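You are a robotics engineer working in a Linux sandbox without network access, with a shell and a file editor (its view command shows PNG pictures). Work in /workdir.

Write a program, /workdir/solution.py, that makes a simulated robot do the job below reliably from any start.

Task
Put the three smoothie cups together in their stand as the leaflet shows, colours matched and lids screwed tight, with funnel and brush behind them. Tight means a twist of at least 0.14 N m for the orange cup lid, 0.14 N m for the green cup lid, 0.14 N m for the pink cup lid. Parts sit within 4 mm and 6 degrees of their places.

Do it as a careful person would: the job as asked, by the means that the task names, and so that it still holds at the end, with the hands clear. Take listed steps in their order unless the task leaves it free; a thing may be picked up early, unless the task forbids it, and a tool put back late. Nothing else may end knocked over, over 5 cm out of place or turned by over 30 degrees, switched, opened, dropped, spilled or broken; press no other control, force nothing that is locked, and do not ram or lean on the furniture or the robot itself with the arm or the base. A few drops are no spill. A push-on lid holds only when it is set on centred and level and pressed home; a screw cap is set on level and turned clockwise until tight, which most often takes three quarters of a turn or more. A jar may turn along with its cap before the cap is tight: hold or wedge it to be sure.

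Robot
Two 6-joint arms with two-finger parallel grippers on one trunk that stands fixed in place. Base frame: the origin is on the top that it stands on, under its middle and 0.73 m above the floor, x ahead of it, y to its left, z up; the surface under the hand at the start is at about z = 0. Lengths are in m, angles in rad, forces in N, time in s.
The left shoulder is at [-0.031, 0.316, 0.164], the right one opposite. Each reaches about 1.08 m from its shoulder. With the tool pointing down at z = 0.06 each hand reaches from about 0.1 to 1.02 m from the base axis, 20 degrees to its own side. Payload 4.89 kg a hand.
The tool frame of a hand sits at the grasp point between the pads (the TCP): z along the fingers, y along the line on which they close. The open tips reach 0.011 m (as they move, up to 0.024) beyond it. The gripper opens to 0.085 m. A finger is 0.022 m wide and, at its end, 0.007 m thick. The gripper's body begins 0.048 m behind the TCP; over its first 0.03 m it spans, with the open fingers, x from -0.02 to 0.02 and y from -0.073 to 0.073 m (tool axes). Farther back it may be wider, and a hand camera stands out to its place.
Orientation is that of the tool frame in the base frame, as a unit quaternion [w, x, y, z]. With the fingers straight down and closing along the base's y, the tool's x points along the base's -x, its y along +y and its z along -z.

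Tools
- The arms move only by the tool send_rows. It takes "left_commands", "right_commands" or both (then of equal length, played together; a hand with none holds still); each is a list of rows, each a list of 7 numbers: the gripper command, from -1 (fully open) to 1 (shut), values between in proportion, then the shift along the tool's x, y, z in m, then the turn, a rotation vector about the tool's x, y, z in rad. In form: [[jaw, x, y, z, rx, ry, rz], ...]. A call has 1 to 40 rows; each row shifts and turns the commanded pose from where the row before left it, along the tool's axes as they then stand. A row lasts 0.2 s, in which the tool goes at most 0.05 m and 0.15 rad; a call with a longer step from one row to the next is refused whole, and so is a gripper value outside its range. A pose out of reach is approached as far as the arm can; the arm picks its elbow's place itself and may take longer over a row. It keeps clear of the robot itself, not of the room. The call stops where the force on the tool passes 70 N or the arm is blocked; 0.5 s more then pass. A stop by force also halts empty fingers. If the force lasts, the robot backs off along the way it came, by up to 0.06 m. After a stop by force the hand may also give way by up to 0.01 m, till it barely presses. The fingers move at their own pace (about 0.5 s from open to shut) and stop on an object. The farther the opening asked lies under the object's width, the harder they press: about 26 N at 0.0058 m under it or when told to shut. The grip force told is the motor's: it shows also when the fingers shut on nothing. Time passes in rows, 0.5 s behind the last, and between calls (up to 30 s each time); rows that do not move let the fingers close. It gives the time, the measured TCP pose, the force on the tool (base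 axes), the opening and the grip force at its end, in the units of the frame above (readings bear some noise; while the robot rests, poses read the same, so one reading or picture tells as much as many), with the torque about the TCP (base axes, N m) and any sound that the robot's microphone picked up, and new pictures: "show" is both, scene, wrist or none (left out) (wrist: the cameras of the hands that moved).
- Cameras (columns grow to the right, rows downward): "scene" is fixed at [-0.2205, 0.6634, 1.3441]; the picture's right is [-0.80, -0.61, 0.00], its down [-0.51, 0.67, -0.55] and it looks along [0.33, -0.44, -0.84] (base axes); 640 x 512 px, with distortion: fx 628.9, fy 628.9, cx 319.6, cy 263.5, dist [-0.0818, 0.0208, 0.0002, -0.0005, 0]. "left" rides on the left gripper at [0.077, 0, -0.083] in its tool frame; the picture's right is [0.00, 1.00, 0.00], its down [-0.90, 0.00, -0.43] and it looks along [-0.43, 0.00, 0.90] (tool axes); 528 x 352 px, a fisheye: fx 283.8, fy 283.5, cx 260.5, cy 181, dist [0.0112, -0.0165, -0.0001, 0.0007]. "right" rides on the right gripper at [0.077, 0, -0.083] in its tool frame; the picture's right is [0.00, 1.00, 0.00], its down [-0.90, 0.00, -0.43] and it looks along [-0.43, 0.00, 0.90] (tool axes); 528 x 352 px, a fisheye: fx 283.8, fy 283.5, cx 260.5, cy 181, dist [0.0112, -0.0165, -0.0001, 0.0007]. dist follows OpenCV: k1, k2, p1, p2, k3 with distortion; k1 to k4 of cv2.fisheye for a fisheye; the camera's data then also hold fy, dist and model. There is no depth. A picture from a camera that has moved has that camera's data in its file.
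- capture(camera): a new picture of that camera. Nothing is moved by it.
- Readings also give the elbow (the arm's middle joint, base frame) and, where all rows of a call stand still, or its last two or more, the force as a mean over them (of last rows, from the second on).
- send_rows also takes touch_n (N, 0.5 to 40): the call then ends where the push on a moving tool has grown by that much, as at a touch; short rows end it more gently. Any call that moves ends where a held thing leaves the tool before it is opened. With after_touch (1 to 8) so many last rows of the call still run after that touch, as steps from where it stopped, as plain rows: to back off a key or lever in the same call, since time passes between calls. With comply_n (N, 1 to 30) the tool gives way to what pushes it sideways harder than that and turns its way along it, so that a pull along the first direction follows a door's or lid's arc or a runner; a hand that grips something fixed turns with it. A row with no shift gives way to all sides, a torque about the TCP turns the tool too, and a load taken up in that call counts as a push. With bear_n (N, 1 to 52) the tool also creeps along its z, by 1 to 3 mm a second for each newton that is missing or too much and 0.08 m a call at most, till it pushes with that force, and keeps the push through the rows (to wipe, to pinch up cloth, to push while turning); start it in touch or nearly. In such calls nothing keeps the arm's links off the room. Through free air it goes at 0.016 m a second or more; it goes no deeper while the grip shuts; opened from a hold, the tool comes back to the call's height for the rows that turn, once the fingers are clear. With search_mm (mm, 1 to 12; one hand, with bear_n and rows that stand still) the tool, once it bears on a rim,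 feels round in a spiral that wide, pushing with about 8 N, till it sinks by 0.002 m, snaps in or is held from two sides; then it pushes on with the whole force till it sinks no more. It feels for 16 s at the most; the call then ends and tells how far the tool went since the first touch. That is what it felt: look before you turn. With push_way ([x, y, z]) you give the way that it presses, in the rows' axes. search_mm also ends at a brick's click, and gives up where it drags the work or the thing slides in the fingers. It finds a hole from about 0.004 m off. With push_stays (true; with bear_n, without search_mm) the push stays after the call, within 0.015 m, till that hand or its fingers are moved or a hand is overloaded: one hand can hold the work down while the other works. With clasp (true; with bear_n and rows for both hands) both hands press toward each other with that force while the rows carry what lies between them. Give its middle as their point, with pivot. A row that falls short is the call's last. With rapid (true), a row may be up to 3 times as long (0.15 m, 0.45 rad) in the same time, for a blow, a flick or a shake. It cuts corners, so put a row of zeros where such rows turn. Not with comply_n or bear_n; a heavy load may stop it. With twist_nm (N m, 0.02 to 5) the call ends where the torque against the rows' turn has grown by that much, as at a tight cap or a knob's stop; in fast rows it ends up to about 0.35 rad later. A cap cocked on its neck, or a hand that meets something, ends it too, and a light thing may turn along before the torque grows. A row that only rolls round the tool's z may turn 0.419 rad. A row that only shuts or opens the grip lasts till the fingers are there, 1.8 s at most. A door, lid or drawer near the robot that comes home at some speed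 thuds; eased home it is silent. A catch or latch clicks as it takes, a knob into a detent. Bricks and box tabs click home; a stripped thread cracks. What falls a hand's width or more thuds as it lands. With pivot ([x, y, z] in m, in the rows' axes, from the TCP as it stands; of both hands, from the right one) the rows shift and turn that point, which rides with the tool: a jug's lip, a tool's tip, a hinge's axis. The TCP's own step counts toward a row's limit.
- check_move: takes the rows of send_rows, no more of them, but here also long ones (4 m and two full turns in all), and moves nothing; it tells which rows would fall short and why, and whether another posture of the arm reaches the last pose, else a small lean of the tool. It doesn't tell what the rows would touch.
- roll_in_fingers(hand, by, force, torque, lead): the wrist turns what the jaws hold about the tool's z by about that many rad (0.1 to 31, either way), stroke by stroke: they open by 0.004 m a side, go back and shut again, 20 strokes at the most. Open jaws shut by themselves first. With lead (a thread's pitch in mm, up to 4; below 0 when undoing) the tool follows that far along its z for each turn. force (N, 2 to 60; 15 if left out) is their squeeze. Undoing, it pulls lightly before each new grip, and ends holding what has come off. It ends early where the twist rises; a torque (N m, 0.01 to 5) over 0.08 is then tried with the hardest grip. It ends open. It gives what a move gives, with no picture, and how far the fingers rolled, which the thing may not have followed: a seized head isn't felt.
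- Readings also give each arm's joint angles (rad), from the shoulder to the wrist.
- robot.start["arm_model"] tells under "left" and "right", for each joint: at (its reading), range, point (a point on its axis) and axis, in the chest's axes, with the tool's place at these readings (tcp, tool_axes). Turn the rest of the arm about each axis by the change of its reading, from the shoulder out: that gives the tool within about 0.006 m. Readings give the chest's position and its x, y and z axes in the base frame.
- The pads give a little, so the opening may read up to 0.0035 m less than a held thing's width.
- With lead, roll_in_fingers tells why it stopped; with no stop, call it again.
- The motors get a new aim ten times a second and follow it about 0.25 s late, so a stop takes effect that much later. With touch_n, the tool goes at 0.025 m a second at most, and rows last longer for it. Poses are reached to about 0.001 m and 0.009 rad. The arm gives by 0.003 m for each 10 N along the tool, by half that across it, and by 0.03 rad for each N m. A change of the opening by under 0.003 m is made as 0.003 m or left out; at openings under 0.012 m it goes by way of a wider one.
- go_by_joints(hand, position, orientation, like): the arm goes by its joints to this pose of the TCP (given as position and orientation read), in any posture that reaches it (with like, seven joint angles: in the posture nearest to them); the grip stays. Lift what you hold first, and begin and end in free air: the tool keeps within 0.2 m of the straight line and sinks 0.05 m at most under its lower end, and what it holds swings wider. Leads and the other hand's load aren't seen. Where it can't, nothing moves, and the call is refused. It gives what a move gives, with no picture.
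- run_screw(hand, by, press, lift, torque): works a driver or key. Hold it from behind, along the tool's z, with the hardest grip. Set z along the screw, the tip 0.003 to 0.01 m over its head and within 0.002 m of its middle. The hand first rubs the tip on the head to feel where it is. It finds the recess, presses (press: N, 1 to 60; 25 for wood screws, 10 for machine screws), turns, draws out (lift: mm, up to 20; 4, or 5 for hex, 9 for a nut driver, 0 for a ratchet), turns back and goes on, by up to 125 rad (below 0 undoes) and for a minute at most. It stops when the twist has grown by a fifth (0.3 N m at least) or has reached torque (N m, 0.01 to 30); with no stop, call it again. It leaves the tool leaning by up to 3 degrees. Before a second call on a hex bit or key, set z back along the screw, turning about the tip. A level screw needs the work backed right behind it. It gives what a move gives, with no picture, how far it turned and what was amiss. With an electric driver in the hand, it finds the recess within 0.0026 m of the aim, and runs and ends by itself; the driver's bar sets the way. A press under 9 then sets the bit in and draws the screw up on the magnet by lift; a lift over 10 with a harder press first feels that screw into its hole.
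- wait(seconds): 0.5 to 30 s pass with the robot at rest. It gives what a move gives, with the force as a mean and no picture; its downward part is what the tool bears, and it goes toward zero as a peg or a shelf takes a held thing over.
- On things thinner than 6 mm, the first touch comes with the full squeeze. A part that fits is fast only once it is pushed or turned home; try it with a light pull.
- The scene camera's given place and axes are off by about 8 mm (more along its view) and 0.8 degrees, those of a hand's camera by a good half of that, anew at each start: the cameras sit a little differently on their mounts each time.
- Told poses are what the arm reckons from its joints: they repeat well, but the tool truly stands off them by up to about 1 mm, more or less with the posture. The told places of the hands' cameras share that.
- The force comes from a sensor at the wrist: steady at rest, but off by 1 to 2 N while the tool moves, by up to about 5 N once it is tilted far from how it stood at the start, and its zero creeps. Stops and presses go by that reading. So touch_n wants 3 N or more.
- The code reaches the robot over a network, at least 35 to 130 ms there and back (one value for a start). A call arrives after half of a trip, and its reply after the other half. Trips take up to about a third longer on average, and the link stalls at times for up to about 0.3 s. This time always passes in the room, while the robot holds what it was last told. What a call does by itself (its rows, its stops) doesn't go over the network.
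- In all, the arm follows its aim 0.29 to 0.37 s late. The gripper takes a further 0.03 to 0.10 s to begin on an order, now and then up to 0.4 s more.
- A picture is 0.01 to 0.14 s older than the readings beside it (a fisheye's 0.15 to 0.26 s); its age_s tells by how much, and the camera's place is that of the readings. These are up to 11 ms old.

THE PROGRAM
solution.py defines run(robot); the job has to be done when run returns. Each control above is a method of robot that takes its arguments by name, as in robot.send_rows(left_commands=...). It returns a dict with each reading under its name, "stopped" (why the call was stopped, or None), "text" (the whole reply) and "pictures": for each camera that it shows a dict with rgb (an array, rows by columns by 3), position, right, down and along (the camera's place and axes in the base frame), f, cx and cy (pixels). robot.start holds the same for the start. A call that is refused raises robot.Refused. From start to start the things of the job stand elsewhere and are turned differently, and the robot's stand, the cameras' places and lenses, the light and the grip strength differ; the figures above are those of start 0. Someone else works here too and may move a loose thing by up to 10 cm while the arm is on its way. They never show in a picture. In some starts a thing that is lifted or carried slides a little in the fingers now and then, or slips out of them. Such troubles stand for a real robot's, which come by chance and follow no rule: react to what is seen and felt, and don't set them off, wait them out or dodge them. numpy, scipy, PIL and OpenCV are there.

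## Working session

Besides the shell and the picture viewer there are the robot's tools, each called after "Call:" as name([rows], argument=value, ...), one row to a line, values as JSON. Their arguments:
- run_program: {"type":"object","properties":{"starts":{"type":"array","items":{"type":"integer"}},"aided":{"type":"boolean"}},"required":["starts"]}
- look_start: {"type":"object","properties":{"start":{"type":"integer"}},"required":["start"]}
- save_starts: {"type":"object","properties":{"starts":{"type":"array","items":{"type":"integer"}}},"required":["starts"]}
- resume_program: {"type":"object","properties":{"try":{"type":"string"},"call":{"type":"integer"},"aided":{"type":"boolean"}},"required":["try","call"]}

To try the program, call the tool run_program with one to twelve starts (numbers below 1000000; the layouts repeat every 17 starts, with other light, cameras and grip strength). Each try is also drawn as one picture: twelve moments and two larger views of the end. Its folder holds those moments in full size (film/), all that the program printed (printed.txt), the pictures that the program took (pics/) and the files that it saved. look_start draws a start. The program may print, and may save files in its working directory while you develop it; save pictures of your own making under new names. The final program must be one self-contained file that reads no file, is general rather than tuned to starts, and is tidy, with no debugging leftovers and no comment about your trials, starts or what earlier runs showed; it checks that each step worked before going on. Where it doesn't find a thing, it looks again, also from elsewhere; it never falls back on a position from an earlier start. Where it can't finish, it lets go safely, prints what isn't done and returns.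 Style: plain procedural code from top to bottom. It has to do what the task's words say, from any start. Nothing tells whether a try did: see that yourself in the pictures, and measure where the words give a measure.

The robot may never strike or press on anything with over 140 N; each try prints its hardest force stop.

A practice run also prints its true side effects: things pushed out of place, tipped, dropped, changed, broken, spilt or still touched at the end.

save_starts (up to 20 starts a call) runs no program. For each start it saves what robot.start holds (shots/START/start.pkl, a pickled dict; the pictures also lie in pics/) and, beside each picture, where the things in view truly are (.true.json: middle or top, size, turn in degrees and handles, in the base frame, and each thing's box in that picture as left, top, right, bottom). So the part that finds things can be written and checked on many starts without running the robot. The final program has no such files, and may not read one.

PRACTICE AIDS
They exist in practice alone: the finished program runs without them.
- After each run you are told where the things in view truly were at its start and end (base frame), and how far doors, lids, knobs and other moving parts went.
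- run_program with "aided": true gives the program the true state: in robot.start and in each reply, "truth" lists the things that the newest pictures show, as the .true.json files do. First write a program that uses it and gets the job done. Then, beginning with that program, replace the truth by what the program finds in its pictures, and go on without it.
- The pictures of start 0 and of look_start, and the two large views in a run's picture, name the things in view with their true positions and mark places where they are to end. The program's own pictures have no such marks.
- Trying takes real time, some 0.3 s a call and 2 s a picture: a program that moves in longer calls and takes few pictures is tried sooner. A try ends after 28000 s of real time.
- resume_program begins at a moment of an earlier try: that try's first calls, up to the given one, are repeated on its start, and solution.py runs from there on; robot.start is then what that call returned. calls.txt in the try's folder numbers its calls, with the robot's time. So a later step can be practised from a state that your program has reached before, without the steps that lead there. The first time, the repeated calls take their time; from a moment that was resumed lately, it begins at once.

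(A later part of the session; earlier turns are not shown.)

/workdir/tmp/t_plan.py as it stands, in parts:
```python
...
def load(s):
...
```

Call:
run_program(starts=[1024,1025,1026,1027,1028,1029,1030,1031,1032,1033,1034,1035])

```text
start 1024: the program ran to its end; ended at 781 s after 451 calls; force stops 0; side effects: none; picture: runs/050_start1024/film.png
truly, at the start (base frame, m): smoothie cup stand middle [0.259, 0.213, 0.026], turned -97.0 degrees; orange smoothie cup middle [0.403, 0.544, 0.063], turned -89.0 degrees; mixing grid middle [0.3, 0.652, 0.021], turned -89.0 degrees; orange smoothie straw middle [0.218, -0.012, 0.091], turned -90.0 degrees; green smoothie cup middle [0.405, 0.444, 0.063], turned -89.0 degrees; mixing grid middle [0.222, 0.526, 0.021], turned -33.0 degrees; green smoothie straw middle [0.218, -0.152, 0.091], turned -90.0 degrees; pink smoothie cup middle [0.4, 0.644, 0.063], turned -89.0 degrees; mixing grid middle [0.303, 0.522, 0.021], turned -89.0 degrees; pink smoothie straw middle [0.218, -0.082, 0.091], turned -90.0 degrees; filling funnel middle [0.288, 0.435, 0.032], turned -3.0 degrees; orange cup lid middle [0.323, -0.222, 0.024], turned -90.0 degrees; green cup lid middle [0.323, -0.012, 0.024], turned -90.0 degrees; pink cup lid middle [0.373, -0.117, 0.024], turned -90.0 degrees; smoothie cup fittings tray middle [0.313, -0.117, 0.025], turned -90.0 degrees; smoothie cup parts tray middle [0.328, 0.542, 0.005], turned -89.0 degrees
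truly, at the end (base frame, m): smoothie cup stand middle [0.259, 0.213, 0.026], turned -97.0 degrees; orange smoothie cup middle [0.254, 0.305, 0.073], turned -87.0 degrees; orange smoothie straw middle [0.253, 0.305, 0.107], turned -75.0 degrees; green smoothie cup middle [0.244, 0.217, 0.073], turned -163.0 degrees; green smoothie straw middle [0.244, 0.217, 0.107], turned -60.0 degrees; pink smoothie cup middle [0.233, 0.127, 0.073], turned -174.0 degrees; pink smoothie straw middle [0.234, 0.127, 0.107], turned -75.0 degrees; filling funnel middle [0.318, 0.252, 0.042], turned 11.0 degrees; straw brush middle [0.306, 0.162, 0.092], turned -30.0 degrees; orange cup lid middle [0.254, 0.305, 0.137], turned -133.0 degrees; green cup lid middle [0.244, 0.217, 0.137], turned -162.0 degrees; pink cup lid middle [0.233, 0.127, 0.137], turned -150.0 degrees; smoothie cup leaflet middle [0.596, 0.219, 0.133], turned -87.0 degrees; juicing machine parts tray middle [0.568, 0.518, 0.745], turned 90.0 degrees; juicing bowl middle [0.494, 0.453, 0.788], turned 90.0 degrees; smoothie cup parts tray middle [0.328, 0.542, 0.005], turned -89.0 degrees
All parts are in place and the lids are tight.

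start 1025: the program ran to its end; ended at 736 s after 426 calls; force stops 0; side effects: none; picture: runs/050_start1025/film.png
truly, at the start (base frame, m): smoothie cup stand middle [0.257, 0.092, 0.026], turned -84.0 degrees; orange smoothie cup middle [0.355, 0.415, 0.063], turned -90.0 degrees; mixing grid middle [0.255, 0.525, 0.021], turned -90.0 degrees; orange smoothie straw middle [0.192, -0.142, 0.091], turned -92.0 degrees; green smoothie cup middle [0.336, 0.332, 0.063], turned -176.0 degrees; mixing grid middle [0.098, 0.258, 0.016], turned -168.0 degrees; green smoothie straw middle [0.187, -0.282, 0.091], turned -92.0 degrees; pink smoothie cup middle [0.355, 0.515, 0.063], turned -90.0 degrees; mixing grid middle [0.255, 0.395, 0.021], turned -90.0 degrees; pink smoothie straw middle [0.189, -0.212, 0.091], turned -92.0 degrees; filling funnel middle [0.2, 0.315, 0.032], turned -90.0 degrees; straw brush middle [0.184, -0.352, 0.082], turned -92.0 degrees; orange cup lid middle [0.285, -0.341, 0.024], turned 4.0 degrees; green cup lid middle [0.297, -0.146, 0.024], turned -92.0 degrees; pink cup lid middle [0.343, -0.253, 0.024], turned -92.0 degrees; smoothie cup fittings tray middle [0.283, -0.251, 0.025], turned -92.0 degrees
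truly, at the end (base frame, m): smoothie cup stand middle [0.257, 0.092, 0.026], turned -84.0 degrees; orange smoothie cup middle [0.231, 0.18, 0.073], turned -165.0 degrees; orange smoothie straw middle [0.232, 0.181, 0.107], turned -77.0 degrees; green smoothie cup middle [0.241, 0.091, 0.073], turned 96.0 degrees; green smoothie straw middle [0.241, 0.092, 0.107], turned -2.0 degrees; pink smoothie cup middle [0.251, 0.001, 0.073], turned 154.0 degrees; pink smoothie straw middle [0.25, -0.001, 0.107], turned -77.0 degrees; filling funnel middle [0.305, 0.143, 0.042], turned -89.0 degrees; straw brush middle [0.314, 0.053, 0.092], turned -61.0 degrees; orange cup lid middle [0.231, 0.18, 0.137], turned -38.0 degrees; green cup lid middle [0.241, 0.091, 0.137], turned -154.0 degrees; pink cup lid middle [0.251, 0.001, 0.137], turned -133.0 degrees; juicing machine parts tray middle [0.518, 0.418, 0.745], turned 90.0 degrees; juicing machine fittings tray middle [0.518, -0.218, 0.745], turned 90.0 degrees; juicing bowl middle [0.444, 0.353, 0.788], turned 90.0 degrees; smoothie cup leaflet middle [0.545, 0.025, 0.133], turned -91.0 degrees
All parts are in place and the lids are tight.

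start 1026: the program ran to its end; ended at 734 s after 434 calls; force stops 0; side effects: none; picture: runs/050_start1026/film.png
truly, at the start (base frame, m): smoothie cup stand middle [0.336, 0.195, 0.026], turned -92.0 degrees; orange smoothie cup middle [0.412, 0.515, 0.063], turned -92.0 degrees; mixing grid middle [0.315, 0.628, 0.021], turned -92.0 degrees; orange smoothie straw middle [0.209, -0.048, 0.091], turned -89.0 degrees; green smoothie cup middle [0.409, 0.415, 0.063], turned -92.0 degrees; mixing grid middle [0.249, 0.565, 0.021], turned -92.0 degrees; green smoothie straw middle [0.212, -0.188, 0.091], turned -89.0 degrees; pink smoothie cup middle [0.415, 0.615, 0.063], turned -92.0 degrees; mixing grid middle [0.312, 0.498, 0.021], turned -92.0 degrees; pink smoothie straw middle [0.211, -0.118, 0.091], turned -89.0 degrees; filling funnel middle [0.254, 0.42, 0.032], turned -92.0 degrees; straw brush middle [0.214, -0.258, 0.082], turned -89.0 degrees; orange cup lid middle [0.319, -0.256, 0.024], turned -89.0 degrees; green cup lid middle [0.314, -0.046, 0.024], turned -89.0 degrees; pink cup lid middle [0.367, -0.15, 0.024], turned -89.0 degrees; smoothie cup parts tray middle [0.337, 0.517, 0.005], turned -92.0 degrees
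truly, at the end (base frame, m): smoothie cup stand middle [0.336, 0.195, 0.026], turned -92.0 degrees; orange smoothie cup middle [0.323, 0.287, 0.073], turned -162.0 degrees; orange smoothie straw middle [0.324, 0.287, 0.107], turned -74.0 degrees; green smoothie cup middle [0.32, 0.197, 0.073], turned -163.0 degrees; green smoothie straw middle [0.321, 0.197, 0.107], turned -59.0 degrees; pink smoothie cup middle [0.317, 0.106, 0.073], turned -165.0 degrees; pink smoothie straw middle [0.318, 0.107, 0.107], turned -89.0 degrees; filling funnel middle [0.39, 0.239, 0.042], turned -106.0 degrees; straw brush middle [0.388, 0.148, 0.092], turned -44.0 degrees; orange cup lid middle [0.323, 0.287, 0.137], turned -114.0 degrees; green cup lid middle [0.32, 0.197, 0.137], turned -159.0 degrees; pink cup lid middle [0.317, 0.106, 0.137], turned -147.0 degrees; smoothie cup leaflet middle [0.597, 0.181, 0.133], turned -90.0 degrees; juicing machine parts tray middle [0.568, 0.518, 0.745], turned 90.0 degrees; smoothie cup parts tray middle [0.337, 0.517, 0.005], turned -92.0 degrees; juicing bowl middle [0.494, 0.453, 0.788], turned 90.0 degrees
All parts are in place and the lids are tight.

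start 1027: the program ran to its end; ended at 740 s after 436 calls; force stops 0; side effects: none; picture: runs/050_start1027/film.png
truly, at the start (base frame, m): smoothie cup stand middle [0.294, 0.186, 0.026], turned -97.0 degrees; orange smoothie cup middle [0.405, 0.515, 0.063], turned -90.0 degrees; mixing grid middle [0.305, 0.625, 0.021], turned -90.0 degrees; orange smoothie straw middle [0.242, -0.036, 0.091], turned -100.0 degrees; green smoothie cup middle [0.405, 0.415, 0.063], turned -90.0 degrees; mixing grid middle [0.148, 0.505, 0.016], turned 82.0 degrees; green smoothie straw middle [0.218, -0.174, 0.091], turned -100.0 degrees; pink smoothie cup middle [0.405, 0.615, 0.063], turned -90.0 degrees; mixing grid middle [0.305, 0.495, 0.021], turned -90.0 degrees; pink smoothie straw middle [0.23, -0.105, 0.091], turned -100.0 degrees; filling funnel middle [0.25, 0.415, 0.032], turned -90.0 degrees; straw brush middle [0.207, -0.243, 0.082], turned -100.0 degrees; orange cup lid middle [0.31, -0.261, 0.024], turned -100.0 degrees; green cup lid middle [0.346, -0.054, 0.024], turned -100.0 degrees; pink cup lid middle [0.377, -0.166, 0.024], turned -100.0 degrees; feed hopper middle [0.465, 0.608, 0.767], turned 90.0 degrees
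truly, at the end (base frame, m): smoothie cup stand middle [0.294, 0.186, 0.026], turned -97.0 degrees; orange smoothie cup middle [0.289, 0.279, 0.073], turned -72.0 degrees; orange smoothie straw middle [0.289, 0.278, 0.107], turned -85.0 degrees; green smoothie cup middle [0.278, 0.189, 0.073], turned -161.0 degrees; green smoothie straw middle [0.278, 0.188, 0.107], turned -70.0 degrees; pink smoothie cup middle [0.267, 0.101, 0.073], turned -164.0 degrees; pink smoothie straw middle [0.267, 0.1, 0.107], turned -84.0 degrees; filling funnel middle [0.353, 0.225, 0.042], turned -105.0 degrees; straw brush middle [0.341, 0.136, 0.092], turned -39.0 degrees; orange cup lid middle [0.289, 0.279, 0.137], turned -127.0 degrees; green cup lid middle [0.278, 0.189, 0.137], turned -154.0 degrees; pink cup lid middle [0.267, 0.101, 0.137], turned -144.0 degrees; smoothie cup leaflet middle [0.608, 0.213, 0.133], turned -91.0 degrees; juicing machine parts tray middle [0.568, 0.518, 0.745], turned 90.0 degrees; juicing bowl middle [0.494, 0.453, 0.788], turned 90.0 degrees; smoothie cup parts tray middle [0.331, 0.515, 0.005], turned -90.0 degrees
All parts are in place and the lids are tight.

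start 1028: the program ran to its end; ended at 713 s after 425 calls; force stops 0; side effects: none; picture: runs/050_start1028/film.png
truly, at the start (base frame, m): smoothie cup stand middle [0.316, 0.088, 0.026], turned -101.0 degrees; orange smoothie cup middle [0.404, 0.42, 0.063], turned -89.0 degrees; mixing grid middle [0.303, 0.529, 0.021], turned -89.0 degrees; orange smoothie straw middle [0.227, -0.138, 0.091], turned -94.0 degrees; green smoothie cup middle [0.405, 0.32, 0.063], turned -89.0 degrees; mixing grid middle [0.161, 0.302, 0.016], turned -72.0 degrees; green smoothie straw middle [0.218, -0.278, 0.091], turned -94.0 degrees; pink smoothie cup middle [0.403, 0.52, 0.063], turned -89.0 degrees; mixing grid middle [0.319, 0.42, 0.021], turned 168.0 degrees; pink smoothie straw middle [0.222, -0.208, 0.091], turned -94.0 degrees; filling funnel middle [0.25, 0.318, 0.032], turned -89.0 degrees; straw brush middle [0.214, -0.347, 0.082], turned -94.0 degrees; orange cup lid middle [0.318, -0.354, 0.024], turned -94.0 degrees; green cup lid middle [0.332, -0.144, 0.024], turned -94.0 degrees; pink cup lid middle [0.375, -0.252, 0.024], turned -94.0 degrees; smoothie cup leaflet middle [0.607, 0.104, 0.133], turned -87.0 degrees
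truly, at the end (base frame, m): smoothie cup stand middle [0.316, 0.088, 0.026], turned -101.0 degrees; orange smoothie cup middle [0.317, 0.18, 0.073], turned -176.0 degrees; orange smoothie straw middle [0.317, 0.18, 0.107], turned -64.0 degrees; green smoothie cup middle [0.3, 0.092, 0.073], turned 175.0 degrees; green smoothie straw middle [0.299, 0.093, 0.107], turned -48.0 degrees; pink smoothie cup middle [0.283, 0.004, 0.073], turned 179.0 degrees; pink smoothie straw middle [0.283, 0.005, 0.107], turned -61.0 degrees; filling funnel middle [0.376, 0.122, 0.042], turned -105.0 degrees; straw brush middle [0.36, 0.034, 0.092], turned -49.0 degrees; orange cup lid middle [0.317, 0.18, 0.137], turned -103.0 degrees; green cup lid middle [0.3, 0.092, 0.137], turned -175.0 degrees; pink cup lid middle [0.283, 0.004, 0.137], turned -146.0 degrees; smoothie cup leaflet middle [0.607, 0.104, 0.133], turned -87.0 degrees; smoothie cup parts tray middle [0.329, 0.419, 0.005], turned -89.0 degrees; smoothie cup fittings tray middle [0.315, -0.249, 0.025], turned -94.0 degrees
All parts are in place and the lids are tight.

start 1029: the program ran to its end; ended at 804 s after 436 calls; force stops 0; side effects: none; picture: runs/050_start1029/film.png
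truly, at the start (base frame, m): smoothie cup stand middle [0.263, 0.134, 0.026], turned -87.0 degrees; orange smoothie cup middle [0.355, 0.465, 0.063], turned -90.0 degrees; mixing grid middle [0.262, 0.548, 0.021], turned 16.0 degrees; orange smoothie straw middle [0.172, -0.097, 0.091], turned -86.0 degrees; green smoothie cup middle [0.355, 0.365, 0.063], turned -90.0 degrees; mixing grid middle [0.1, 0.541, 0.016], turned -89.0 degrees; green smoothie straw middle [0.181, -0.236, 0.091], turned -86.0 degrees; pink smoothie cup middle [0.355, 0.565, 0.063], turned -90.0 degrees; mixing grid middle [0.255, 0.445, 0.021], turned -90.0 degrees; pink smoothie straw middle [0.177, -0.166, 0.091], turned -86.0 degrees; filling funnel middle [0.223, 0.353, 0.032], turned -172.0 degrees; straw brush middle [0.186, -0.306, 0.082], turned -86.0 degrees; orange cup lid middle [0.291, -0.299, 0.024], turned -86.0 degrees; green cup lid middle [0.284, -0.078, 0.024], turned 87.0 degrees; pink cup lid middle [0.334, -0.191, 0.024], turned -86.0 degrees; smoothie cup fittings tray middle [0.274, -0.195, 0.025], turned -86.0 degrees
truly, at the end (base frame, m): smoothie cup stand middle [0.263, 0.134, 0.026], turned -87.0 degrees; orange smoothie cup middle [0.241, 0.224, 0.073], turned -161.0 degrees; orange smoothie straw middle [0.241, 0.224, 0.107], turned -72.0 degrees; green smoothie cup middle [0.247, 0.134, 0.073], turned -161.0 degrees; green smoothie straw middle [0.245, 0.133, 0.107], turned -42.0 degrees; pink smoothie cup middle [0.252, 0.044, 0.073], turned -161.0 degrees; pink smoothie straw middle [0.252, 0.043, 0.107], turned -71.0 degrees; filling funnel middle [0.313, 0.182, 0.042], turned -158.0 degrees; straw brush middle [0.318, 0.093, 0.092], turned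 -57.0 degrees; orange cup lid middle [0.241, 0.224, 0.137], turned -112.0 degrees; green cup lid middle [0.247, 0.134, 0.137], turned 17.0 degrees; pink cup lid middle [0.252, 0.044, 0.137], turned -143.0 degrees; smoothie cup leaflet middle [0.545, 0.156, 0.133], turned -90.0 degrees; juicing machine parts tray middle [0.518, 0.468, 0.745], turned 90.0 degrees; juicing machine lid middle [0.61, 0.395, 0.786], turned 90.0 degrees; juicing bowl middle [0.444, 0.403, 0.788], turned 90.0 degrees
All parts are in place and the lids are tight.

start 1030: the program ran to its end; ended at 761 s after 429 calls; force stops 0; side effects: none; picture: runs/050_start1030/film.png
truly, at the start (base frame, m): smoothie cup stand middle [0.335, 0.066, 0.026], turned 3.0 degrees; orange smoothie cup middle [0.411, 0.415, 0.063], turned -91.0 degrees; mixing grid middle [0.313, 0.527, 0.021], turned -91.0 degrees; orange smoothie straw middle [0.22, -0.124, 0.091], turned -95.0 degrees; green smoothie cup middle [0.409, 0.315, 0.063], turned -91.0 degrees; mixing grid middle [0.092, 0.315, 0.016], turned 179.0 degrees; green smoothie straw middle [0.207, -0.264, 0.091], turned -95.0 degrees; pink smoothie cup middle [0.413, 0.515, 0.063], turned -91.0 degrees; mixing grid middle [0.31, 0.397, 0.021], turned -91.0 degrees; pink smoothie straw middle [0.213, -0.194, 0.091], turned -95.0 degrees; filling funnel middle [0.254, 0.318, 0.032], turned -91.0 degrees; straw brush middle [0.2, -0.333, 0.082], turned -95.0 degrees; orange cup lid middle [0.305, -0.343, 0.024], turned -95.0 degrees; green cup lid middle [0.324, -0.134, 0.024], turned -95.0 degrees; pink cup lid middle [0.364, -0.243, 0.024], turned -95.0 degrees; smoothie cup leaflet middle [0.593, 0.18, 0.133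], turned -90.0 degrees
truly, at the end (base frame, m): smoothie cup stand middle [0.335, 0.066, 0.026], turned 3.0 degrees; orange smoothie cup middle [0.247, 0.046, 0.073], turned -148.0 degrees; orange smoothie straw middle [0.246, 0.046, 0.107], turned -80.0 degrees; green smoothie cup middle [0.337, 0.049, 0.073], turned -119.0 degrees; green smoothie straw middle [0.337, 0.048, 0.107], turned -65.0 degrees; pink smoothie cup middle [0.427, 0.054, 0.073], turned -150.0 degrees; pink smoothie straw middle [0.427, 0.053, 0.107], turned -81.0 degrees; filling funnel middle [0.287, 0.117, 0.042], turned -106.0 degrees; straw brush middle [0.378, 0.121, 0.092], turned -50.0 degrees; orange cup lid middle [0.247, 0.046, 0.137], turned -107.0 degrees; green cup lid middle [0.337, 0.049, 0.137], turned -168.0 degrees; pink cup lid middle [0.427, 0.054, 0.137], turned -152.0 degrees; smoothie cup leaflet middle [0.593, 0.18, 0.133], turned -90.0 degrees; juicing machine parts tray middle [0.568, 0.418, 0.745], turned 90.0 degrees; smoothie cup parts tray middle [0.336, 0.417, 0.005], turned -91.0 degrees; juicing bowl middle [0.494, 0.353, 0.788], turned 90.0 degrees
All parts are in place and the lids are tight.

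start 1031: the program ran to its end; ended at 766 s after 466 calls; force stops 0; side effects: none; picture: runs/050_start1031/film.png
truly, at the start (base frame, m): smoothie cup stand middle [0.302, 0.204, 0.026], turned -91.0 degrees; orange smoothie cup middle [0.405, 0.515, 0.063], turned -90.0 degrees; mixing grid middle [0.305, 0.625, 0.021], turned -90.0 degrees; orange smoothie straw middle [0.221, -0.015, 0.091], turned -94.0 degrees; green smoothie cup middle [0.421, 0.416, 0.063], turned -3.0 degrees; mixing grid middle [0.145, 0.584, 0.016], turned -8.0 degrees; green smoothie straw middle [0.211, -0.154, 0.091], turned -94.0 degrees; pink smoothie cup middle [0.392, 0.621, 0.063], turned 94.0 degrees; mixing grid middle [0.305, 0.495, 0.021], turned -90.0 degrees; pink smoothie straw middle [0.216, -0.084, 0.091], turned -94.0 degrees; filling funnel middle [0.289, 0.402, 0.032], turned 165.0 degrees; straw brush middle [0.206, -0.224, 0.082], turned -94.0 degrees; orange cup lid middle [0.311, -0.231, 0.024], turned -94.0 degrees; green cup lid middle [0.326, -0.022, 0.024], turned -94.0 degrees; pink cup lid middle [0.385, -0.134, 0.024], turned -138.0 degrees; smoothie cup parts tray middle [0.33, 0.515, 0.005], turned -90.0 degrees
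truly, at the end (base frame, m): smoothie cup stand middle [0.302, 0.204, 0.026], turned -91.0 degrees; orange smoothie cup middle [0.288, 0.295, 0.073], turned -75.0 degrees; orange smoothie straw middle [0.287, 0.295, 0.107], turned -79.0 degrees; green smoothie cup middle [0.287, 0.205, 0.073], turned -91.0 degrees; green smoothie straw middle [0.286, 0.205, 0.107], turned -65.0 degrees; pink smoothie cup middle [0.285, 0.115, 0.073], turned 21.0 degrees; pink smoothie straw middle [0.285, 0.114, 0.107], turned -76.0 degrees; filling funnel middle [0.357, 0.248, 0.042], turned 147.0 degrees; straw brush middle [0.354, 0.158, 0.092], turned -31.0 degrees; orange cup lid middle [0.288, 0.295, 0.137], turned -105.0 degrees; green cup lid middle [0.287, 0.205, 0.137], turned -163.0 degrees; pink cup lid middle [0.285, 0.115, 0.137], turned 167.0 degrees; smoothie cup leaflet middle [0.606, 0.205, 0.133], turned -90.0 degrees; juicing machine parts tray middle [0.568, 0.518, 0.745], turned 90.0 degrees; juicing bowl middle [0.494, 0.453, 0.788], turned 90.0 degrees; smoothie cup parts tray middle [0.33, 0.515, 0.005], turned -90.0 degrees
All parts are in place and the lids are tight.

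start 1032: the program ran to its end; ended at 721 s after 431 calls; force stops 0; side effects: none; picture: runs/050_start1032/film.png
truly, at the start (base frame, m): smoothie cup stand middle [0.271, 0.178, 0.026], turned -98.0 degrees; orange smoothie cup middle [0.408, 0.525, 0.063], turned -91.0 degrees; mixing grid middle [0.31, 0.636, 0.021], turned -91.0 degrees; orange smoothie straw middle [0.218, -0.057, 0.091], turned -88.0 degrees; green smoothie cup middle [0.407, 0.425, 0.063], turned -91.0 degrees; mixing grid middle [0.244, 0.572, 0.021], turned -91.0 degrees; green smoothie straw middle [0.223, -0.197, 0.091], turned -88.0 degrees; pink smoothie cup middle [0.407, 0.637, 0.063], turned 16.0 degrees; mixing grid middle [0.325, 0.505, 0.021], turned 7.0 degrees; pink smoothie straw middle [0.221, -0.127, 0.091], turned -88.0 degrees; filling funnel middle [0.252, 0.427, 0.032], turned -91.0 degrees; straw brush middle [0.226, -0.267, 0.082], turned -88.0 degrees; orange cup lid middle [0.331, -0.263, 0.024], turned -88.0 degrees; green cup lid middle [0.339, -0.038, 0.024], turned 101.0 degrees; pink cup lid middle [0.377, -0.156, 0.024], turned -88.0 degrees; smoothie cup parts tray middle [0.333, 0.526, 0.005], turned -91.0 degrees
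truly, at the end (base frame, m): smoothie cup stand middle [0.272, 0.178, 0.026], turned -98.0 degrees; orange smoothie cup middle [0.267, 0.271, 0.073], turned -103.0 degrees; orange smoothie straw middle [0.267, 0.27, 0.107], turned -73.0 degrees; green smoothie cup middle [0.256, 0.181, 0.073], turned -166.0 degrees; green smoothie straw middle [0.255, 0.18, 0.107], turned -57.0 degrees; pink smoothie cup middle [0.244, 0.092, 0.073], turned -55.0 degrees; pink smoothie straw middle [0.243, 0.091, 0.107], turned -72.0 degrees; filling funnel middle [0.33, 0.215, 0.042], turned -106.0 degrees; straw brush middle [0.318, 0.127, 0.092], turned -43.0 degrees; orange cup lid middle [0.267, 0.271, 0.137], turned -114.0 degrees; green cup lid middle [0.256, 0.181, 0.137], turned 42.0 degrees; pink cup lid middle [0.244, 0.092, 0.137], turned -130.0 degrees; smoothie cup leaflet middle [0.599, 0.134, 0.133], turned -89.0 degrees; juicing machine parts tray middle [0.568, 0.518, 0.745], turned 90.0 degrees; juicing bowl middle [0.494, 0.453, 0.788], turned 90.0 degrees; smoothie cup parts tray middle [0.333, 0.526, 0.005], turned -91.0 degrees
All parts are in place and the lids are tight.

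start 1033: the program ran to its end; ended at 424 s after 229 calls; force stops 0; side effects: none; picture: runs/050_start1033/film.png
truly, at the start (base frame, m): smoothie cup stand middle [0.338, 0.083, 0.026], turned -80.0 degrees; orange smoothie cup middle [0.413, 0.438, 0.063], turned -88.0 degrees; mixing grid middle [0.31, 0.545, 0.021], turned -88.0 degrees; orange smoothie straw middle [0.226, -0.138, 0.091], turned -94.0 degrees; green smoothie cup middle [0.416, 0.338, 0.063], turned -88.0 degrees; mixing grid middle [0.148, 0.266, 0.016], turned 122.0 degrees; green smoothie straw middle [0.216, -0.278, 0.091], turned -94.0 degrees; pink smoothie cup middle [0.411, 0.538, 0.063], turned -88.0 degrees; mixing grid middle [0.314, 0.416, 0.021], turned -88.0 degrees; pink smoothie straw middle [0.221, -0.208, 0.091], turned -94.0 degrees; filling funnel middle [0.261, 0.334, 0.032], turned -88.0 degrees; straw brush middle [0.211, -0.348, 0.082], turned -94.0 degrees; orange cup lid middle [0.316, -0.355, 0.024], turned -94.0 degrees; green cup lid middle [0.331, -0.146, 0.024], turned -94.0 degrees; pink cup lid middle [0.373, -0.254, 0.024], turned -94.0 degrees; smoothie cup leaflet middle [0.604, 0.073, 0.133], turned -90.0 degrees
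truly, at the end (base frame, m): smoothie cup stand middle [0.338, 0.083, 0.026], turned -80.0 degrees; orange smoothie cup middle [0.677, 0.625, 0.031], turned 62.0 degrees; mixing grid middle [0.31, 0.545, 0.021], turned -88.0 degrees; orange smoothie straw middle [0.226, -0.138, 0.091], turned -94.0 degrees; green smoothie cup middle [0.32, 0.079, 0.073], turned -163.0 degrees; mixing grid middle [0.148, 0.266, 0.016], turned 122.0 degrees; green smoothie straw middle [0.216, -0.278, 0.091], turned -94.0 degrees; pink smoothie cup middle [0.335, -0.009, 0.073], turned -144.0 degrees; mixing grid middle [0.314, 0.416, 0.021], turned -88.0 degrees; pink smoothie straw middle [0.221, -0.208, 0.091], turned -94.0 degrees; filling funnel middle [0.382, 0.136, 0.042], turned -118.0 degrees; straw brush middle [0.397, 0.047, 0.092], turned -49.0 degrees; orange cup lid middle [0.316, -0.355, 0.024], turned -94.0 degrees; green cup lid middle [0.331, -0.146, 0.024], turned -94.0 degrees; pink cup lid middle [0.373, -0.254, 0.024], turned -94.0 degrees; juicing machine parts tray middle [0.568, 0.418, 0.745], turned 90.0 degrees
Not done: orange lid not in place, green lid not in place, pink lid not in place, orange straw not in place, green straw not in place, pink straw not in place, orange cup not in place, first grid not in place, second grid not in place, third grid not in place, orange lid not tight, green lid not tight, pink lid not tight

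start 1034: the program ran to its end; ended at 810 s after 469 calls; force stops 0; side effects: none; picture: runs/050_start1034/film.png
truly, at the start (base frame, m): smoothie cup stand middle [0.25, 0.188, 0.026], turned -88.0 degrees; orange smoothie cup middle [0.407, 0.504, 0.063], turned 71.0 degrees; mixing grid middle [0.305, 0.625, 0.021], turned -90.0 degrees; orange smoothie straw middle [0.229, -0.039, 0.091], turned -88.0 degrees; green smoothie cup middle [0.405, 0.415, 0.063], turned -90.0 degrees; mixing grid middle [0.105, 0.602, 0.016], turned -54.0 degrees; green smoothie straw middle [0.233, -0.179, 0.091], turned -88.0 degrees; pink smoothie cup middle [0.405, 0.615, 0.063], turned -90.0 degrees; mixing grid middle [0.305, 0.495, 0.021], turned -90.0 degrees; pink smoothie straw middle [0.231, -0.109, 0.091], turned -88.0 degrees; filling funnel middle [0.25, 0.415, 0.032], turned -90.0 degrees; straw brush middle [0.235, -0.249, 0.082], turned -88.0 degrees; orange cup lid middle [0.34, -0.246, 0.024], turned -88.0 degrees; green cup lid middle [0.334, -0.036, 0.024], turned -88.0 degrees; pink cup lid middle [0.387, -0.139, 0.024], turned -88.0 degrees; smoothie cup parts tray middle [0.33, 0.515, 0.005], turned -90.0 degrees
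truly, at the end (base frame, m): smoothie cup stand middle [0.251, 0.188, 0.026], turned -88.0 degrees; orange smoothie cup middle [0.232, 0.279, 0.073], turned 89.0 degrees; orange smoothie straw middle [0.232, 0.278, 0.107], turned -74.0 degrees; green smoothie cup middle [0.235, 0.189, 0.073], turned -178.0 degrees; green smoothie straw middle [0.234, 0.189, 0.107], turned -58.0 degrees; pink smoothie cup middle [0.238, 0.098, 0.073], turned -161.0 degrees; pink smoothie straw middle [0.237, 0.098, 0.107], turned -74.0 degrees; filling funnel middle [0.302, 0.236, 0.042], turned -105.0 degrees; straw brush middle [0.305, 0.145, 0.092], turned -28.0 degrees; orange cup lid middle [0.232, 0.279, 0.137], turned -130.0 degrees; green cup lid middle [0.235, 0.189, 0.137], turned -161.0 degrees; pink cup lid middle [0.238, 0.098, 0.137], turned -144.0 degrees; smoothie cup leaflet middle [0.595, 0.221, 0.133], turned -88.0 degrees; juicing machine parts tray middle [0.568, 0.518, 0.745], turned 90.0 degrees; juicing bowl middle [0.494, 0.453, 0.788], turned 90.0 degrees; smoothie cup parts tray middle [0.33, 0.515, 0.005], turned -90.0 degrees
All parts are in place and the lids are tight.

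start 1035: the program ran to its end; ended at 804 s after 472 calls; force stops 0; side effects: none; picture: runs/050_start1035/film.png
truly, at the start (base frame, m): smoothie cup stand middle [0.279, 0.189, 0.026], turned -94.0 degrees; orange smoothie cup middle [0.408, 0.505, 0.063], turned 108.0 degrees; mixing grid middle [0.322, 0.59, 0.021], turned -91.0 degrees; orange smoothie straw middle [0.23, -0.027, 0.091], turned -93.0 degrees; green smoothie cup middle [0.403, 0.386, 0.063], turned -4.0 degrees; mixing grid middle [0.151, 0.516, 0.016], turned -5.0 degrees; green smoothie straw middle [0.224, -0.167, 0.091], turned -93.0 degrees; pink smoothie cup middle [0.405, 0.615, 0.063], turned -90.0 degrees; mixing grid middle [0.305, 0.495, 0.021], turned -90.0 degrees; pink smoothie straw middle [0.227, -0.097, 0.091], turned -93.0 degrees; filling funnel middle [0.25, 0.415, 0.032], turned -90.0 degrees; straw brush middle [0.221, -0.237, 0.082], turned -93.0 degrees; orange cup lid middle [0.326, -0.241, 0.024], turned -93.0 degrees; green cup lid middle [0.335, -0.032, 0.024], turned -93.0 degrees; pink cup lid middle [0.38, -0.139, 0.024], turned -93.0 degrees; smoothie cup parts tray middle [0.33, 0.515, 0.005], turned -90.0 degrees
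truly, at the end (base frame, m): smoothie cup stand middle [0.279, 0.19, 0.026], turned -94.0 degrees; orange smoothie cup middle [0.269, 0.282, 0.073], turned 31.0 degrees; orange smoothie straw middle [0.269, 0.283, 0.107], turned -77.0 degrees; green smoothie cup middle [0.263, 0.192, 0.073], turned -60.0 degrees; green smoothie straw middle [0.263, 0.192, 0.107], turned -74.0 degrees; pink smoothie cup middle [0.257, 0.102, 0.073], turned -162.0 degrees; pink smoothie straw middle [0.257, 0.101, 0.107], turned -77.0 degrees; filling funnel middle [0.335, 0.232, 0.042], turned -76.0 degrees; straw brush middle [0.329, 0.142, 0.092], turned -32.0 degrees; orange cup lid middle [0.269, 0.282, 0.137], turned -136.0 degrees; green cup lid middle [0.263, 0.192, 0.137], turned -161.0 degrees; pink cup lid middle [0.257, 0.102, 0.137], turned -149.0 degrees; smoothie cup leaflet middle [0.604, 0.259, 0.133], turned -88.0 degrees; juicing machine parts tray middle [0.568, 0.518, 0.745], turned 90.0 degrees; juicing bowl middle [0.494, 0.453, 0.788], turned 90.0 degrees; smoothie cup parts tray middle [0.333, 0.516, 0.005], turned -90.0 degrees
All parts are in place and the lids are tight.
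```

View /workdir/runs/050_start1033/film.png

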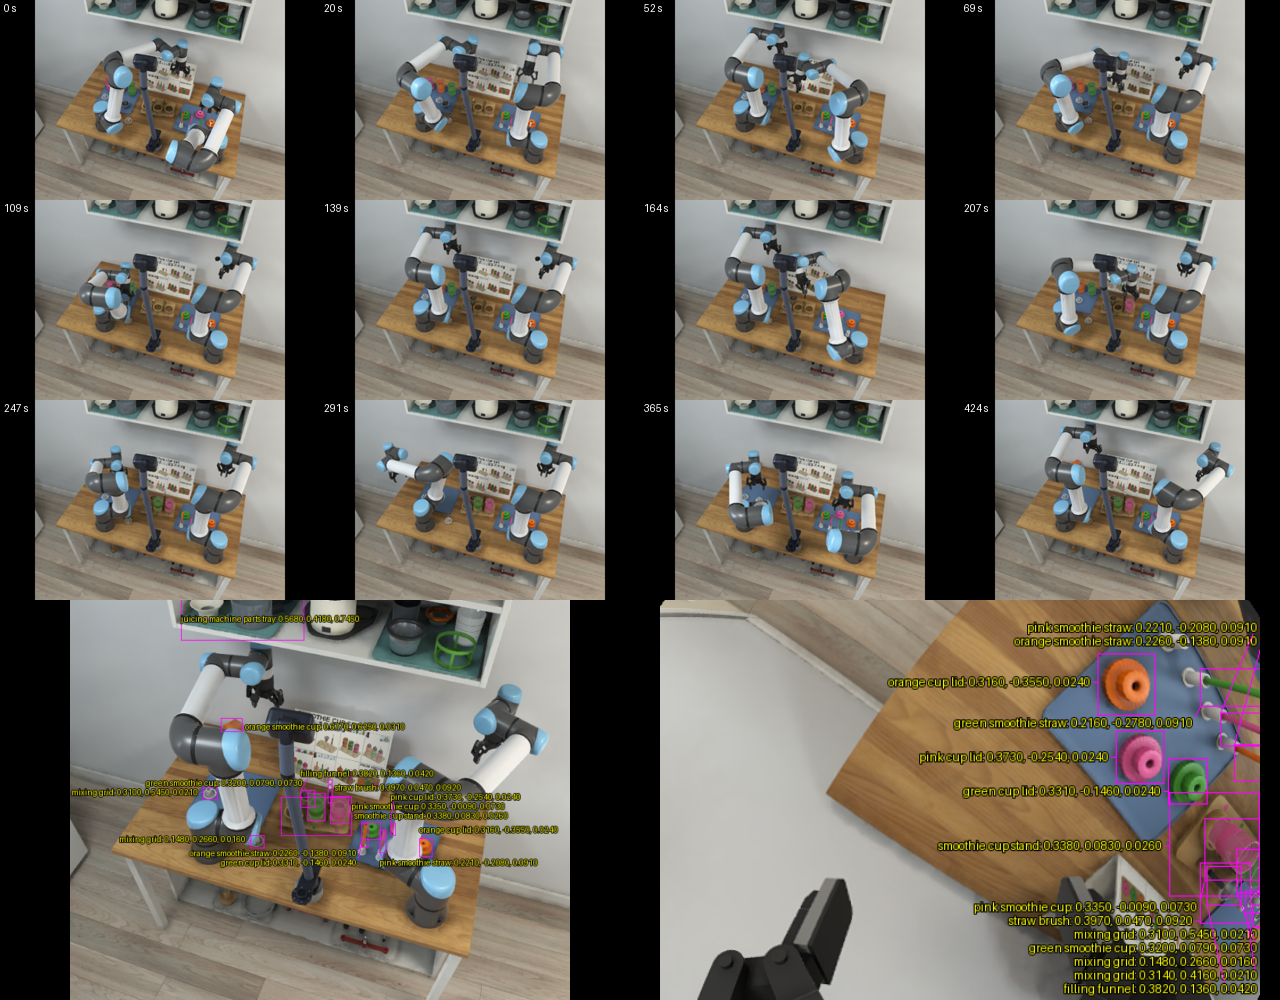

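View /workdir/runs/050_start1035/film.png

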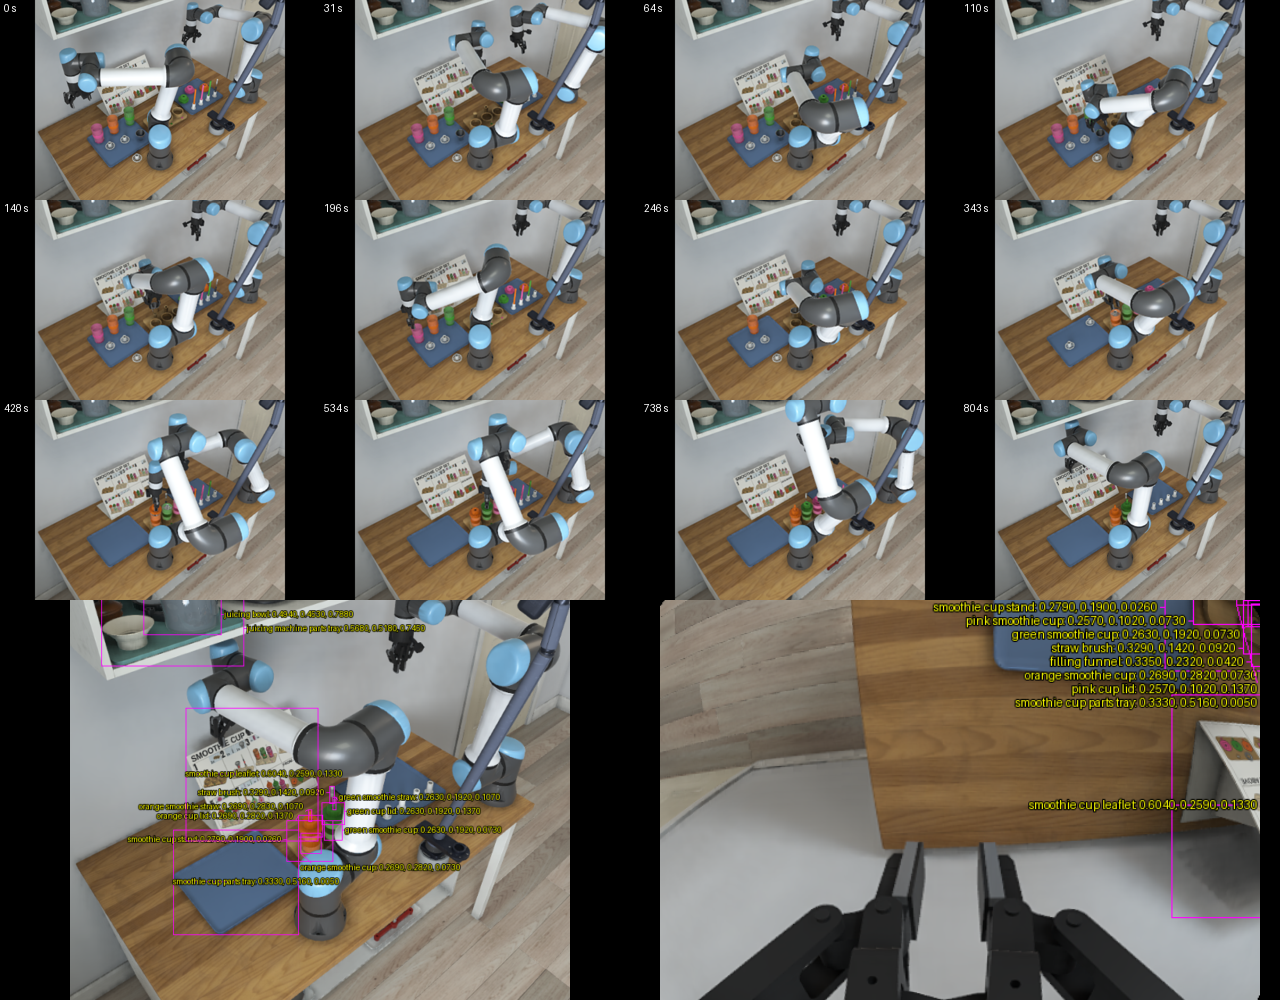

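```bash
cd /workdir; tail -75 runs/050_start1033/calls.txt | cut -c1-170; ls runs/050_start1033/pics | tail -30; sed -n 130,240p src/b_plan.py
```

```text
155 298.3 s send_rows
156 299.5 s send_rows
157 299.6 s capture
158 303.9 s send_rows
159 305.1 s send_rows
160 305.2 s capture
161 308.1 s send_rows
162 309.3 s send_rows
163 309.4 s capture
164 316.8 s send_rows
165 318.0 s send_rows
166 318.1 s capture
167 323.1 s send_rows
168 324.6 s send_rows
169 324.7 s capture
170 328.5 s send_rows
171 329.7 s send_rows
172 329.8 s capture
173 333.4 s send_rows
174 334.6 s send_rows
175 334.9 s capture
176 338.6 s send_rows
177 339.7 s send_rows
178 339.8 s capture
179 344.6 s send_rows
180 345.8 s send_rows
181 345.9 s capture
182 348.9 s send_rows
183 350.1 s send_rows
184 350.2 s capture
185 354.3 s send_rows
186 355.5 s send_rows
187 355.6 s capture
188 360.2 s send_rows
189 361.4 s send_rows
190 361.5 s capture
191 364.6 s send_rows
192 365.8 s send_rows
193 365.9 s capture
194 370.8 s send_rows
195 372.0 s send_rows
196 372.1 s capture
197 376.5 s send_rows
198 377.7 s send_rows
199 377.9 s capture
200 379.8 s send_rows
201 380.9 s send_rows
202 381.0 s capture
203 384.7 s send_rows
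204 385.9 s send_rows
205 386.0 s capture
206 389.4 s send_rows
207 390.6 s send_rows
208 390.7 s capture
209 393.6 s send_rows
210 394.8 s send_rows
211 394.9 s capture
212 398.1 s send_rows
213 399.3 s send_rows
214 399.4 s capture
215 403.1 s send_rows
216 404.3 s send_rows
217 404.4 s capture
218 407.6 s send_rows
219 408.8 s send_rows
220 408.9 s capture
221 411.2 s send_rows
222 412.5 s send_rows
223 412.6 s capture
224 415.0 s send_rows
225 416.2 s send_rows
226 416.2 s capture
227 420.0 s send_rows
228 423.4 s send_rows
229 424.4 s send_rows
217_left.json
217_left.png
220_right.json
220_right.png
223_left.json
223_left.png
227_right.json
227_right.png
230_left.json
230_left.png
233_left.json
233_left.png
236_right.json
236_right.png
240_right.json
240_right.png
243_right.json
243_right.png
246_right.json
246_right.png
249_right.json
249_right.png
252_right.json
252_right.png
256_right.json
256_right.png
259_right.json
259_right.png
262_left.json
262_left.png

def beside_base(foot):
    """The direction away from the arm's base that this place is close to; zero if it is close to neither."""
    ways = [(foot - arm['base']) * [1, 1, 0] for arm in arms.values()]
    return sum((unit(way) for way in ways if np.linalg.norm(way) < 0.14), np.zeros(3))


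def pick_gap(kind, foot):
    """The opening with which a part is approached; wide open fingers stay farther from a base behind it."""
    return OPEN if beside_base(foot).any() else min(GRIP[kind][0] + 0.022, OPEN)


def release_gap(kind):
    return GRIP[kind][0] + (0.008 if kind == 'grid' else 0.012)


def hover_rise(kind, axis=UP):
    """How far the hand rises from its grip till the fingertips are well above the part."""
    return 0.09 if lying(axis) else height_of(kind) - GRIP[kind][1] + 0.03


def pose_costs(hand, kind, hold, foot, axis, gap, rise, tubes, pans):
    """For each yaw, how awkward it is to come straight down to the part at this place; inf if it can't be done."""
    p, R = tool_poses(hold, foot, axis, YAWS)
    q = solve_joints(hand, p + np.linspace(0, rise, 4)[:, None, None] * UP, R)
    room = spare_room(hand, q, gap, tubes, WORK_MARGIN).min(0)
    tray = tube([foot[0], foot[1], -0.02], [foot[0], foot[1], min(TRAY_Z, foot[2] - 0.008)], 0, 0.2)
    own_room = spare_room(hand, q, gap, [tray, *part_tubes(kind, foot, axis)], WORK_MARGIN).min(0)
    possible = (np.minimum(room, own_room) > 0) & (np.abs(q[-1, :, 5] - q[0, :, 5]) < 1.5)
    stretch, slant = np.maximum(1.0 - q[0, :, 2], 0), np.abs(R[:, 2, 1])
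    possible &= (q[0, :, 0] > pans[0]) & (q[0, :, 0] < pans[1]) & (slant < 0.5)
    return np.where(possible, 25 * np.maximum(0.016 - room, 0) + 0.04 * np.abs(q[0, :, 5]) + stretch + 2 * slant, np.inf)


def transfer_options(name, target, depth, tubes, pan=None):
    """Ways (cost, hand, pitch, yaw at the part, yaw at the target) to move a part into a seat this deep, best first."""
    kind, foot, axis = (things[name][key] for key in ('kind', 'foot', 'axis'))
    options = []
    for hand in HANDS:
        pans = pan_range(hand, tubes, joints_now(hand)[0] if pan is None else pan)
        for pitch in LYING_PITCHES if lying(axis) else PITCHES:
            hold = nominal_hold(name, pitch)
            take = pose_costs(hand, kind, hold, foot, axis, pick_gap(kind, foot), hover_rise(kind, axis), tubes, pans)
            if np.isinf(take).all():
                continue
            rise = max(depth + 0.02, hover_rise(kind))
            give = pose_costs(hand, kind, hold, target, UP, release_gap(kind), rise, tubes, pans)
            effort = abs(pitch) + np.linalg.norm(foot - arms[hand]['base'])
            options += [(take[i] + give[j] + effort, hand, pitch, YAWS[i], YAWS[j])
                        for i, j in zip(np.argsort(take)[:3], np.argsort(give)[:3]) if take[i] + give[j] < np.inf]
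    return sorted(options)


def first_lift(kind, foot):
    """How a part is lifted before it is carried off: out of its holder, or away from a base beside it."""
    away = beside_base(foot)
    return 0.06 * UP if kind in THIN else 0.03 * away + 0.012 * UP if away.any() else 0.03 * UP


def plan_transfer(name, target, depth, failed=()):
    """The best way to move a part for which there are clear paths, with the other arm's way aside."""
    kind, foot, axis = (things[name][key] for key in ('kind', 'foot', 'axis'))
    tubes = obstacles([name])
    options = [option[1:] for option in transfer_options(name, target, depth, tubes)]
    for hand, pitch, take_yaw, give_yaw in sorted(options, key=lambda way: failed.count(way[:3]))[:15]:
        hold = nominal_hold(name, pitch)
        p, R = tool_poses(hold, foot, axis, take_yaw)
        hover, low, lifted = solve_joints(hand, p + [hover_rise(kind, axis) * UP, 0 * UP, first_lift(kind, foot)], R)
        p, R = tool_poses(hold, target, UP, give_yaw)
        above, seated = solve_joints(hand, np.array([p + (depth + 0.02) * UP, p]), R)
        approach = find_route(hand, joints_now(hand), hover, min(arms[hand]['gap'], pick_gap(kind, foot)), obstacles())
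        if approach is None or not np.isfinite(lifted).all():
            continue
        carry = find_route(hand, lifted, above, GRIP[kind][0], tubes, load_balls(kind, *hold))
        if carry is None:
            continue
        aside = parking_route(OTHER[hand], np.vstack([approach[::2], carry[::2], hover, low, above, seated]), obstacles())
        if aside is not None:
            return (hand, pitch, take_yaw, give_yaw), aside
    return None, None


def way_into_open(name):
    """The shift that gives a toppled part the most room."""
    kind, foot, axis = (things[name][key] for key in ('kind', 'foot', 'axis'))
    shifts = 0.06 * heading(YAWS)
    body = foot + np.linspace(0, height_of(kind), 5)[:, None] * axis + shifts[:, None]
    bases = [tube(arm['base'] * [1, 1, 0], arm['base'], 0, 0.12) for arm in arms.values()]
    room = np.min([tube_distance(body, obstacles([name]) + bases), leaflet_distance(body), body[..., 0]], 0)
    return shifts[room.min(1).argmax()]


def foot_grips(name, shift):
    """Ways (hand, place, axes) to grip a toppled part by its narrow foot and draw it along, the roomiest first.

    One finger goes down right beside the part, where it may brush the leaflet.
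    """
    kind, foot, axis = (things[name][key] for key in ('kind', 'foot', 'axis'))
    slack = OPEN / 2 - min(radius for *_, radius in BODY['lying ' + kind]) - 0.002
    options = []
    for hand, turn, pitch, side in product(HANDS, (0, np.pi), (0, 0.4, -0.4), (-1, 1)):
        R = tool_down(np.arctan2(axis[1], axis[0]) + turn, pitch)
        p = foot + 0.015 * axis + side * slack * R[:, 1] + 0.003 * UP - finger_reach(OPEN) * R[:, 2]
        q = solve_joints(hand, p + [0.09 * UP, 0.04 * UP, 0 * UP, shift], R)
        room = spare_room(hand, q, OPEN, [], -0.012).min()
        low, high = pan_range(hand, obstacles(), joints_now(hand)[0])
        if room > 0 and low < q[0, 0] < high:
            centres, radii = arm_balls(hand, q, OPEN)
            options.append((min(room, np.min(tube_distance(centres, obstacles([name])) - radii)), hand, p, R))
    return [option[1:] for option in sorted(options, key=lambda option: -option[0]) if option[0] > 0]
```

```bash
cd /workdir && sed -n 118,156p runs/050_start1033/calls.txt | tr '\n' ';'; echo; cat > tmp/sheet.py <<'EOF'
import sys,glob,json,cv2,numpy as np,os
run,a,b=sys.argv[1],int(sys.argv[2]),int(sys.argv[3])
fs=[p for p in sorted(glob.glob(f'runs/{run}/pics/*.png')) if a<=int(os.path.basename(p)[:3])<=b][:9]
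ims=[]
for p in fs:
    im=cv2.imread(p); d=json.load(open(p[:-3]+'json')); print(os.path.basename(p),np.round(d['position'],3))
    cv2.putText(im,os.path.basename(p),(5,18),0,0.6,(0,255,255),2); ims.append(im)
while len(ims)%3: ims.append(0*ims[0])
cv2.imwrite('tmp/a.png',np.vstack([np.hstack(ims[i:i+3]) for i in range(0,len(ims),3)]))
EOF
ls runs/050_start1033/pics/*.png | xargs -n1 basename | tr '\n' ' '; echo; python3 tmp/sheet.py 050_start1033 140 180
```

```text
118 234.0 s send_rows;119 236.3 s send_rows;120 238.1 s send_rows;121 239.5 s send_rows;122 240.7 s send_rows;123 240.7 s capture;124 247.2 s send_rows;125 248.6 s send_rows;126 248.7 s capture;127 249.9 s send_rows;128 252.9 s send_rows;129 254.5 s send_rows;130 254.6 s capture;131 255.8 s send_rows;132 257.7 s send_rows;133 259.4 s send_rows;134 260.8 s send_rows;135 262.0 s send_rows;136 262.1 s capture;137 264.1 s send_rows;138 265.3 s send_rows;139 265.4 s capture;140 268.7 s send_rows;141 269.9 s send_rows;142 270.0 s capture;143 275.6 s send_rows;144 276.8 s send_rows;145 277.1 s capture;146 281.4 s send_rows;147 282.6 s send_rows;148 282.7 s capture;149 286.9 s send_rows;150 288.1 s send_rows;151 288.2 s capture;152 291.2 s send_rows;153 292.3 s send_rows;154 292.4 s capture;155 298.3 s send_rows;156 299.5 s send_rows;
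000_left.png 000_right.png 000_scene.png 003_left.png 007_left.png 011_left.png 015_right.png 018_right.png 022_right.png 027_right.png 031_right.png 035_right.png 041_left.png 045_left.png 049_left.png 053_left.png 057_left.png 062_left.png 066_left.png 070_left.png 077_left.png 082_right.png 087_right.png 092_right.png 096_right.png 103_right.png 108_left.png 112_left.png 117_left.png 120_left.png 127_left.png 130_left.png 135_left.png 139_left.png 143_left.png 149_left.png 153_left.png 157_left.png 164_left.png 167_left.png 170_left.png 174_left.png 177_left.png 180_left.png 184_left.png 187_left.png 190_left.png 194_left.png 197_left.png 201_right.png 204_right.png 207_right.png 210_right.png 214_left.png 217_left.png 220_right.png 223_left.png 227_right.png 230_left.png 233_left.png 236_right.png 240_right.png 243_right.png 246_right.png 249_right.png 252_right.png 256_right.png 259_right.png 262_left.png 
143_left.png [0.255 0.117 0.255]
149_left.png [0.257 0.117 0.263]
153_left.png [0.347 0.399 0.252]
157_left.png [0.348 0.4   0.199]
164_left.png [0.339 0.386 0.415]
167_left.png [0.341 0.381 0.311]
170_left.png [0.186 0.239 0.33 ]
174_left.png [0.36  0.632 0.331]
177_left.png [0.2  0.38 0.33]
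```

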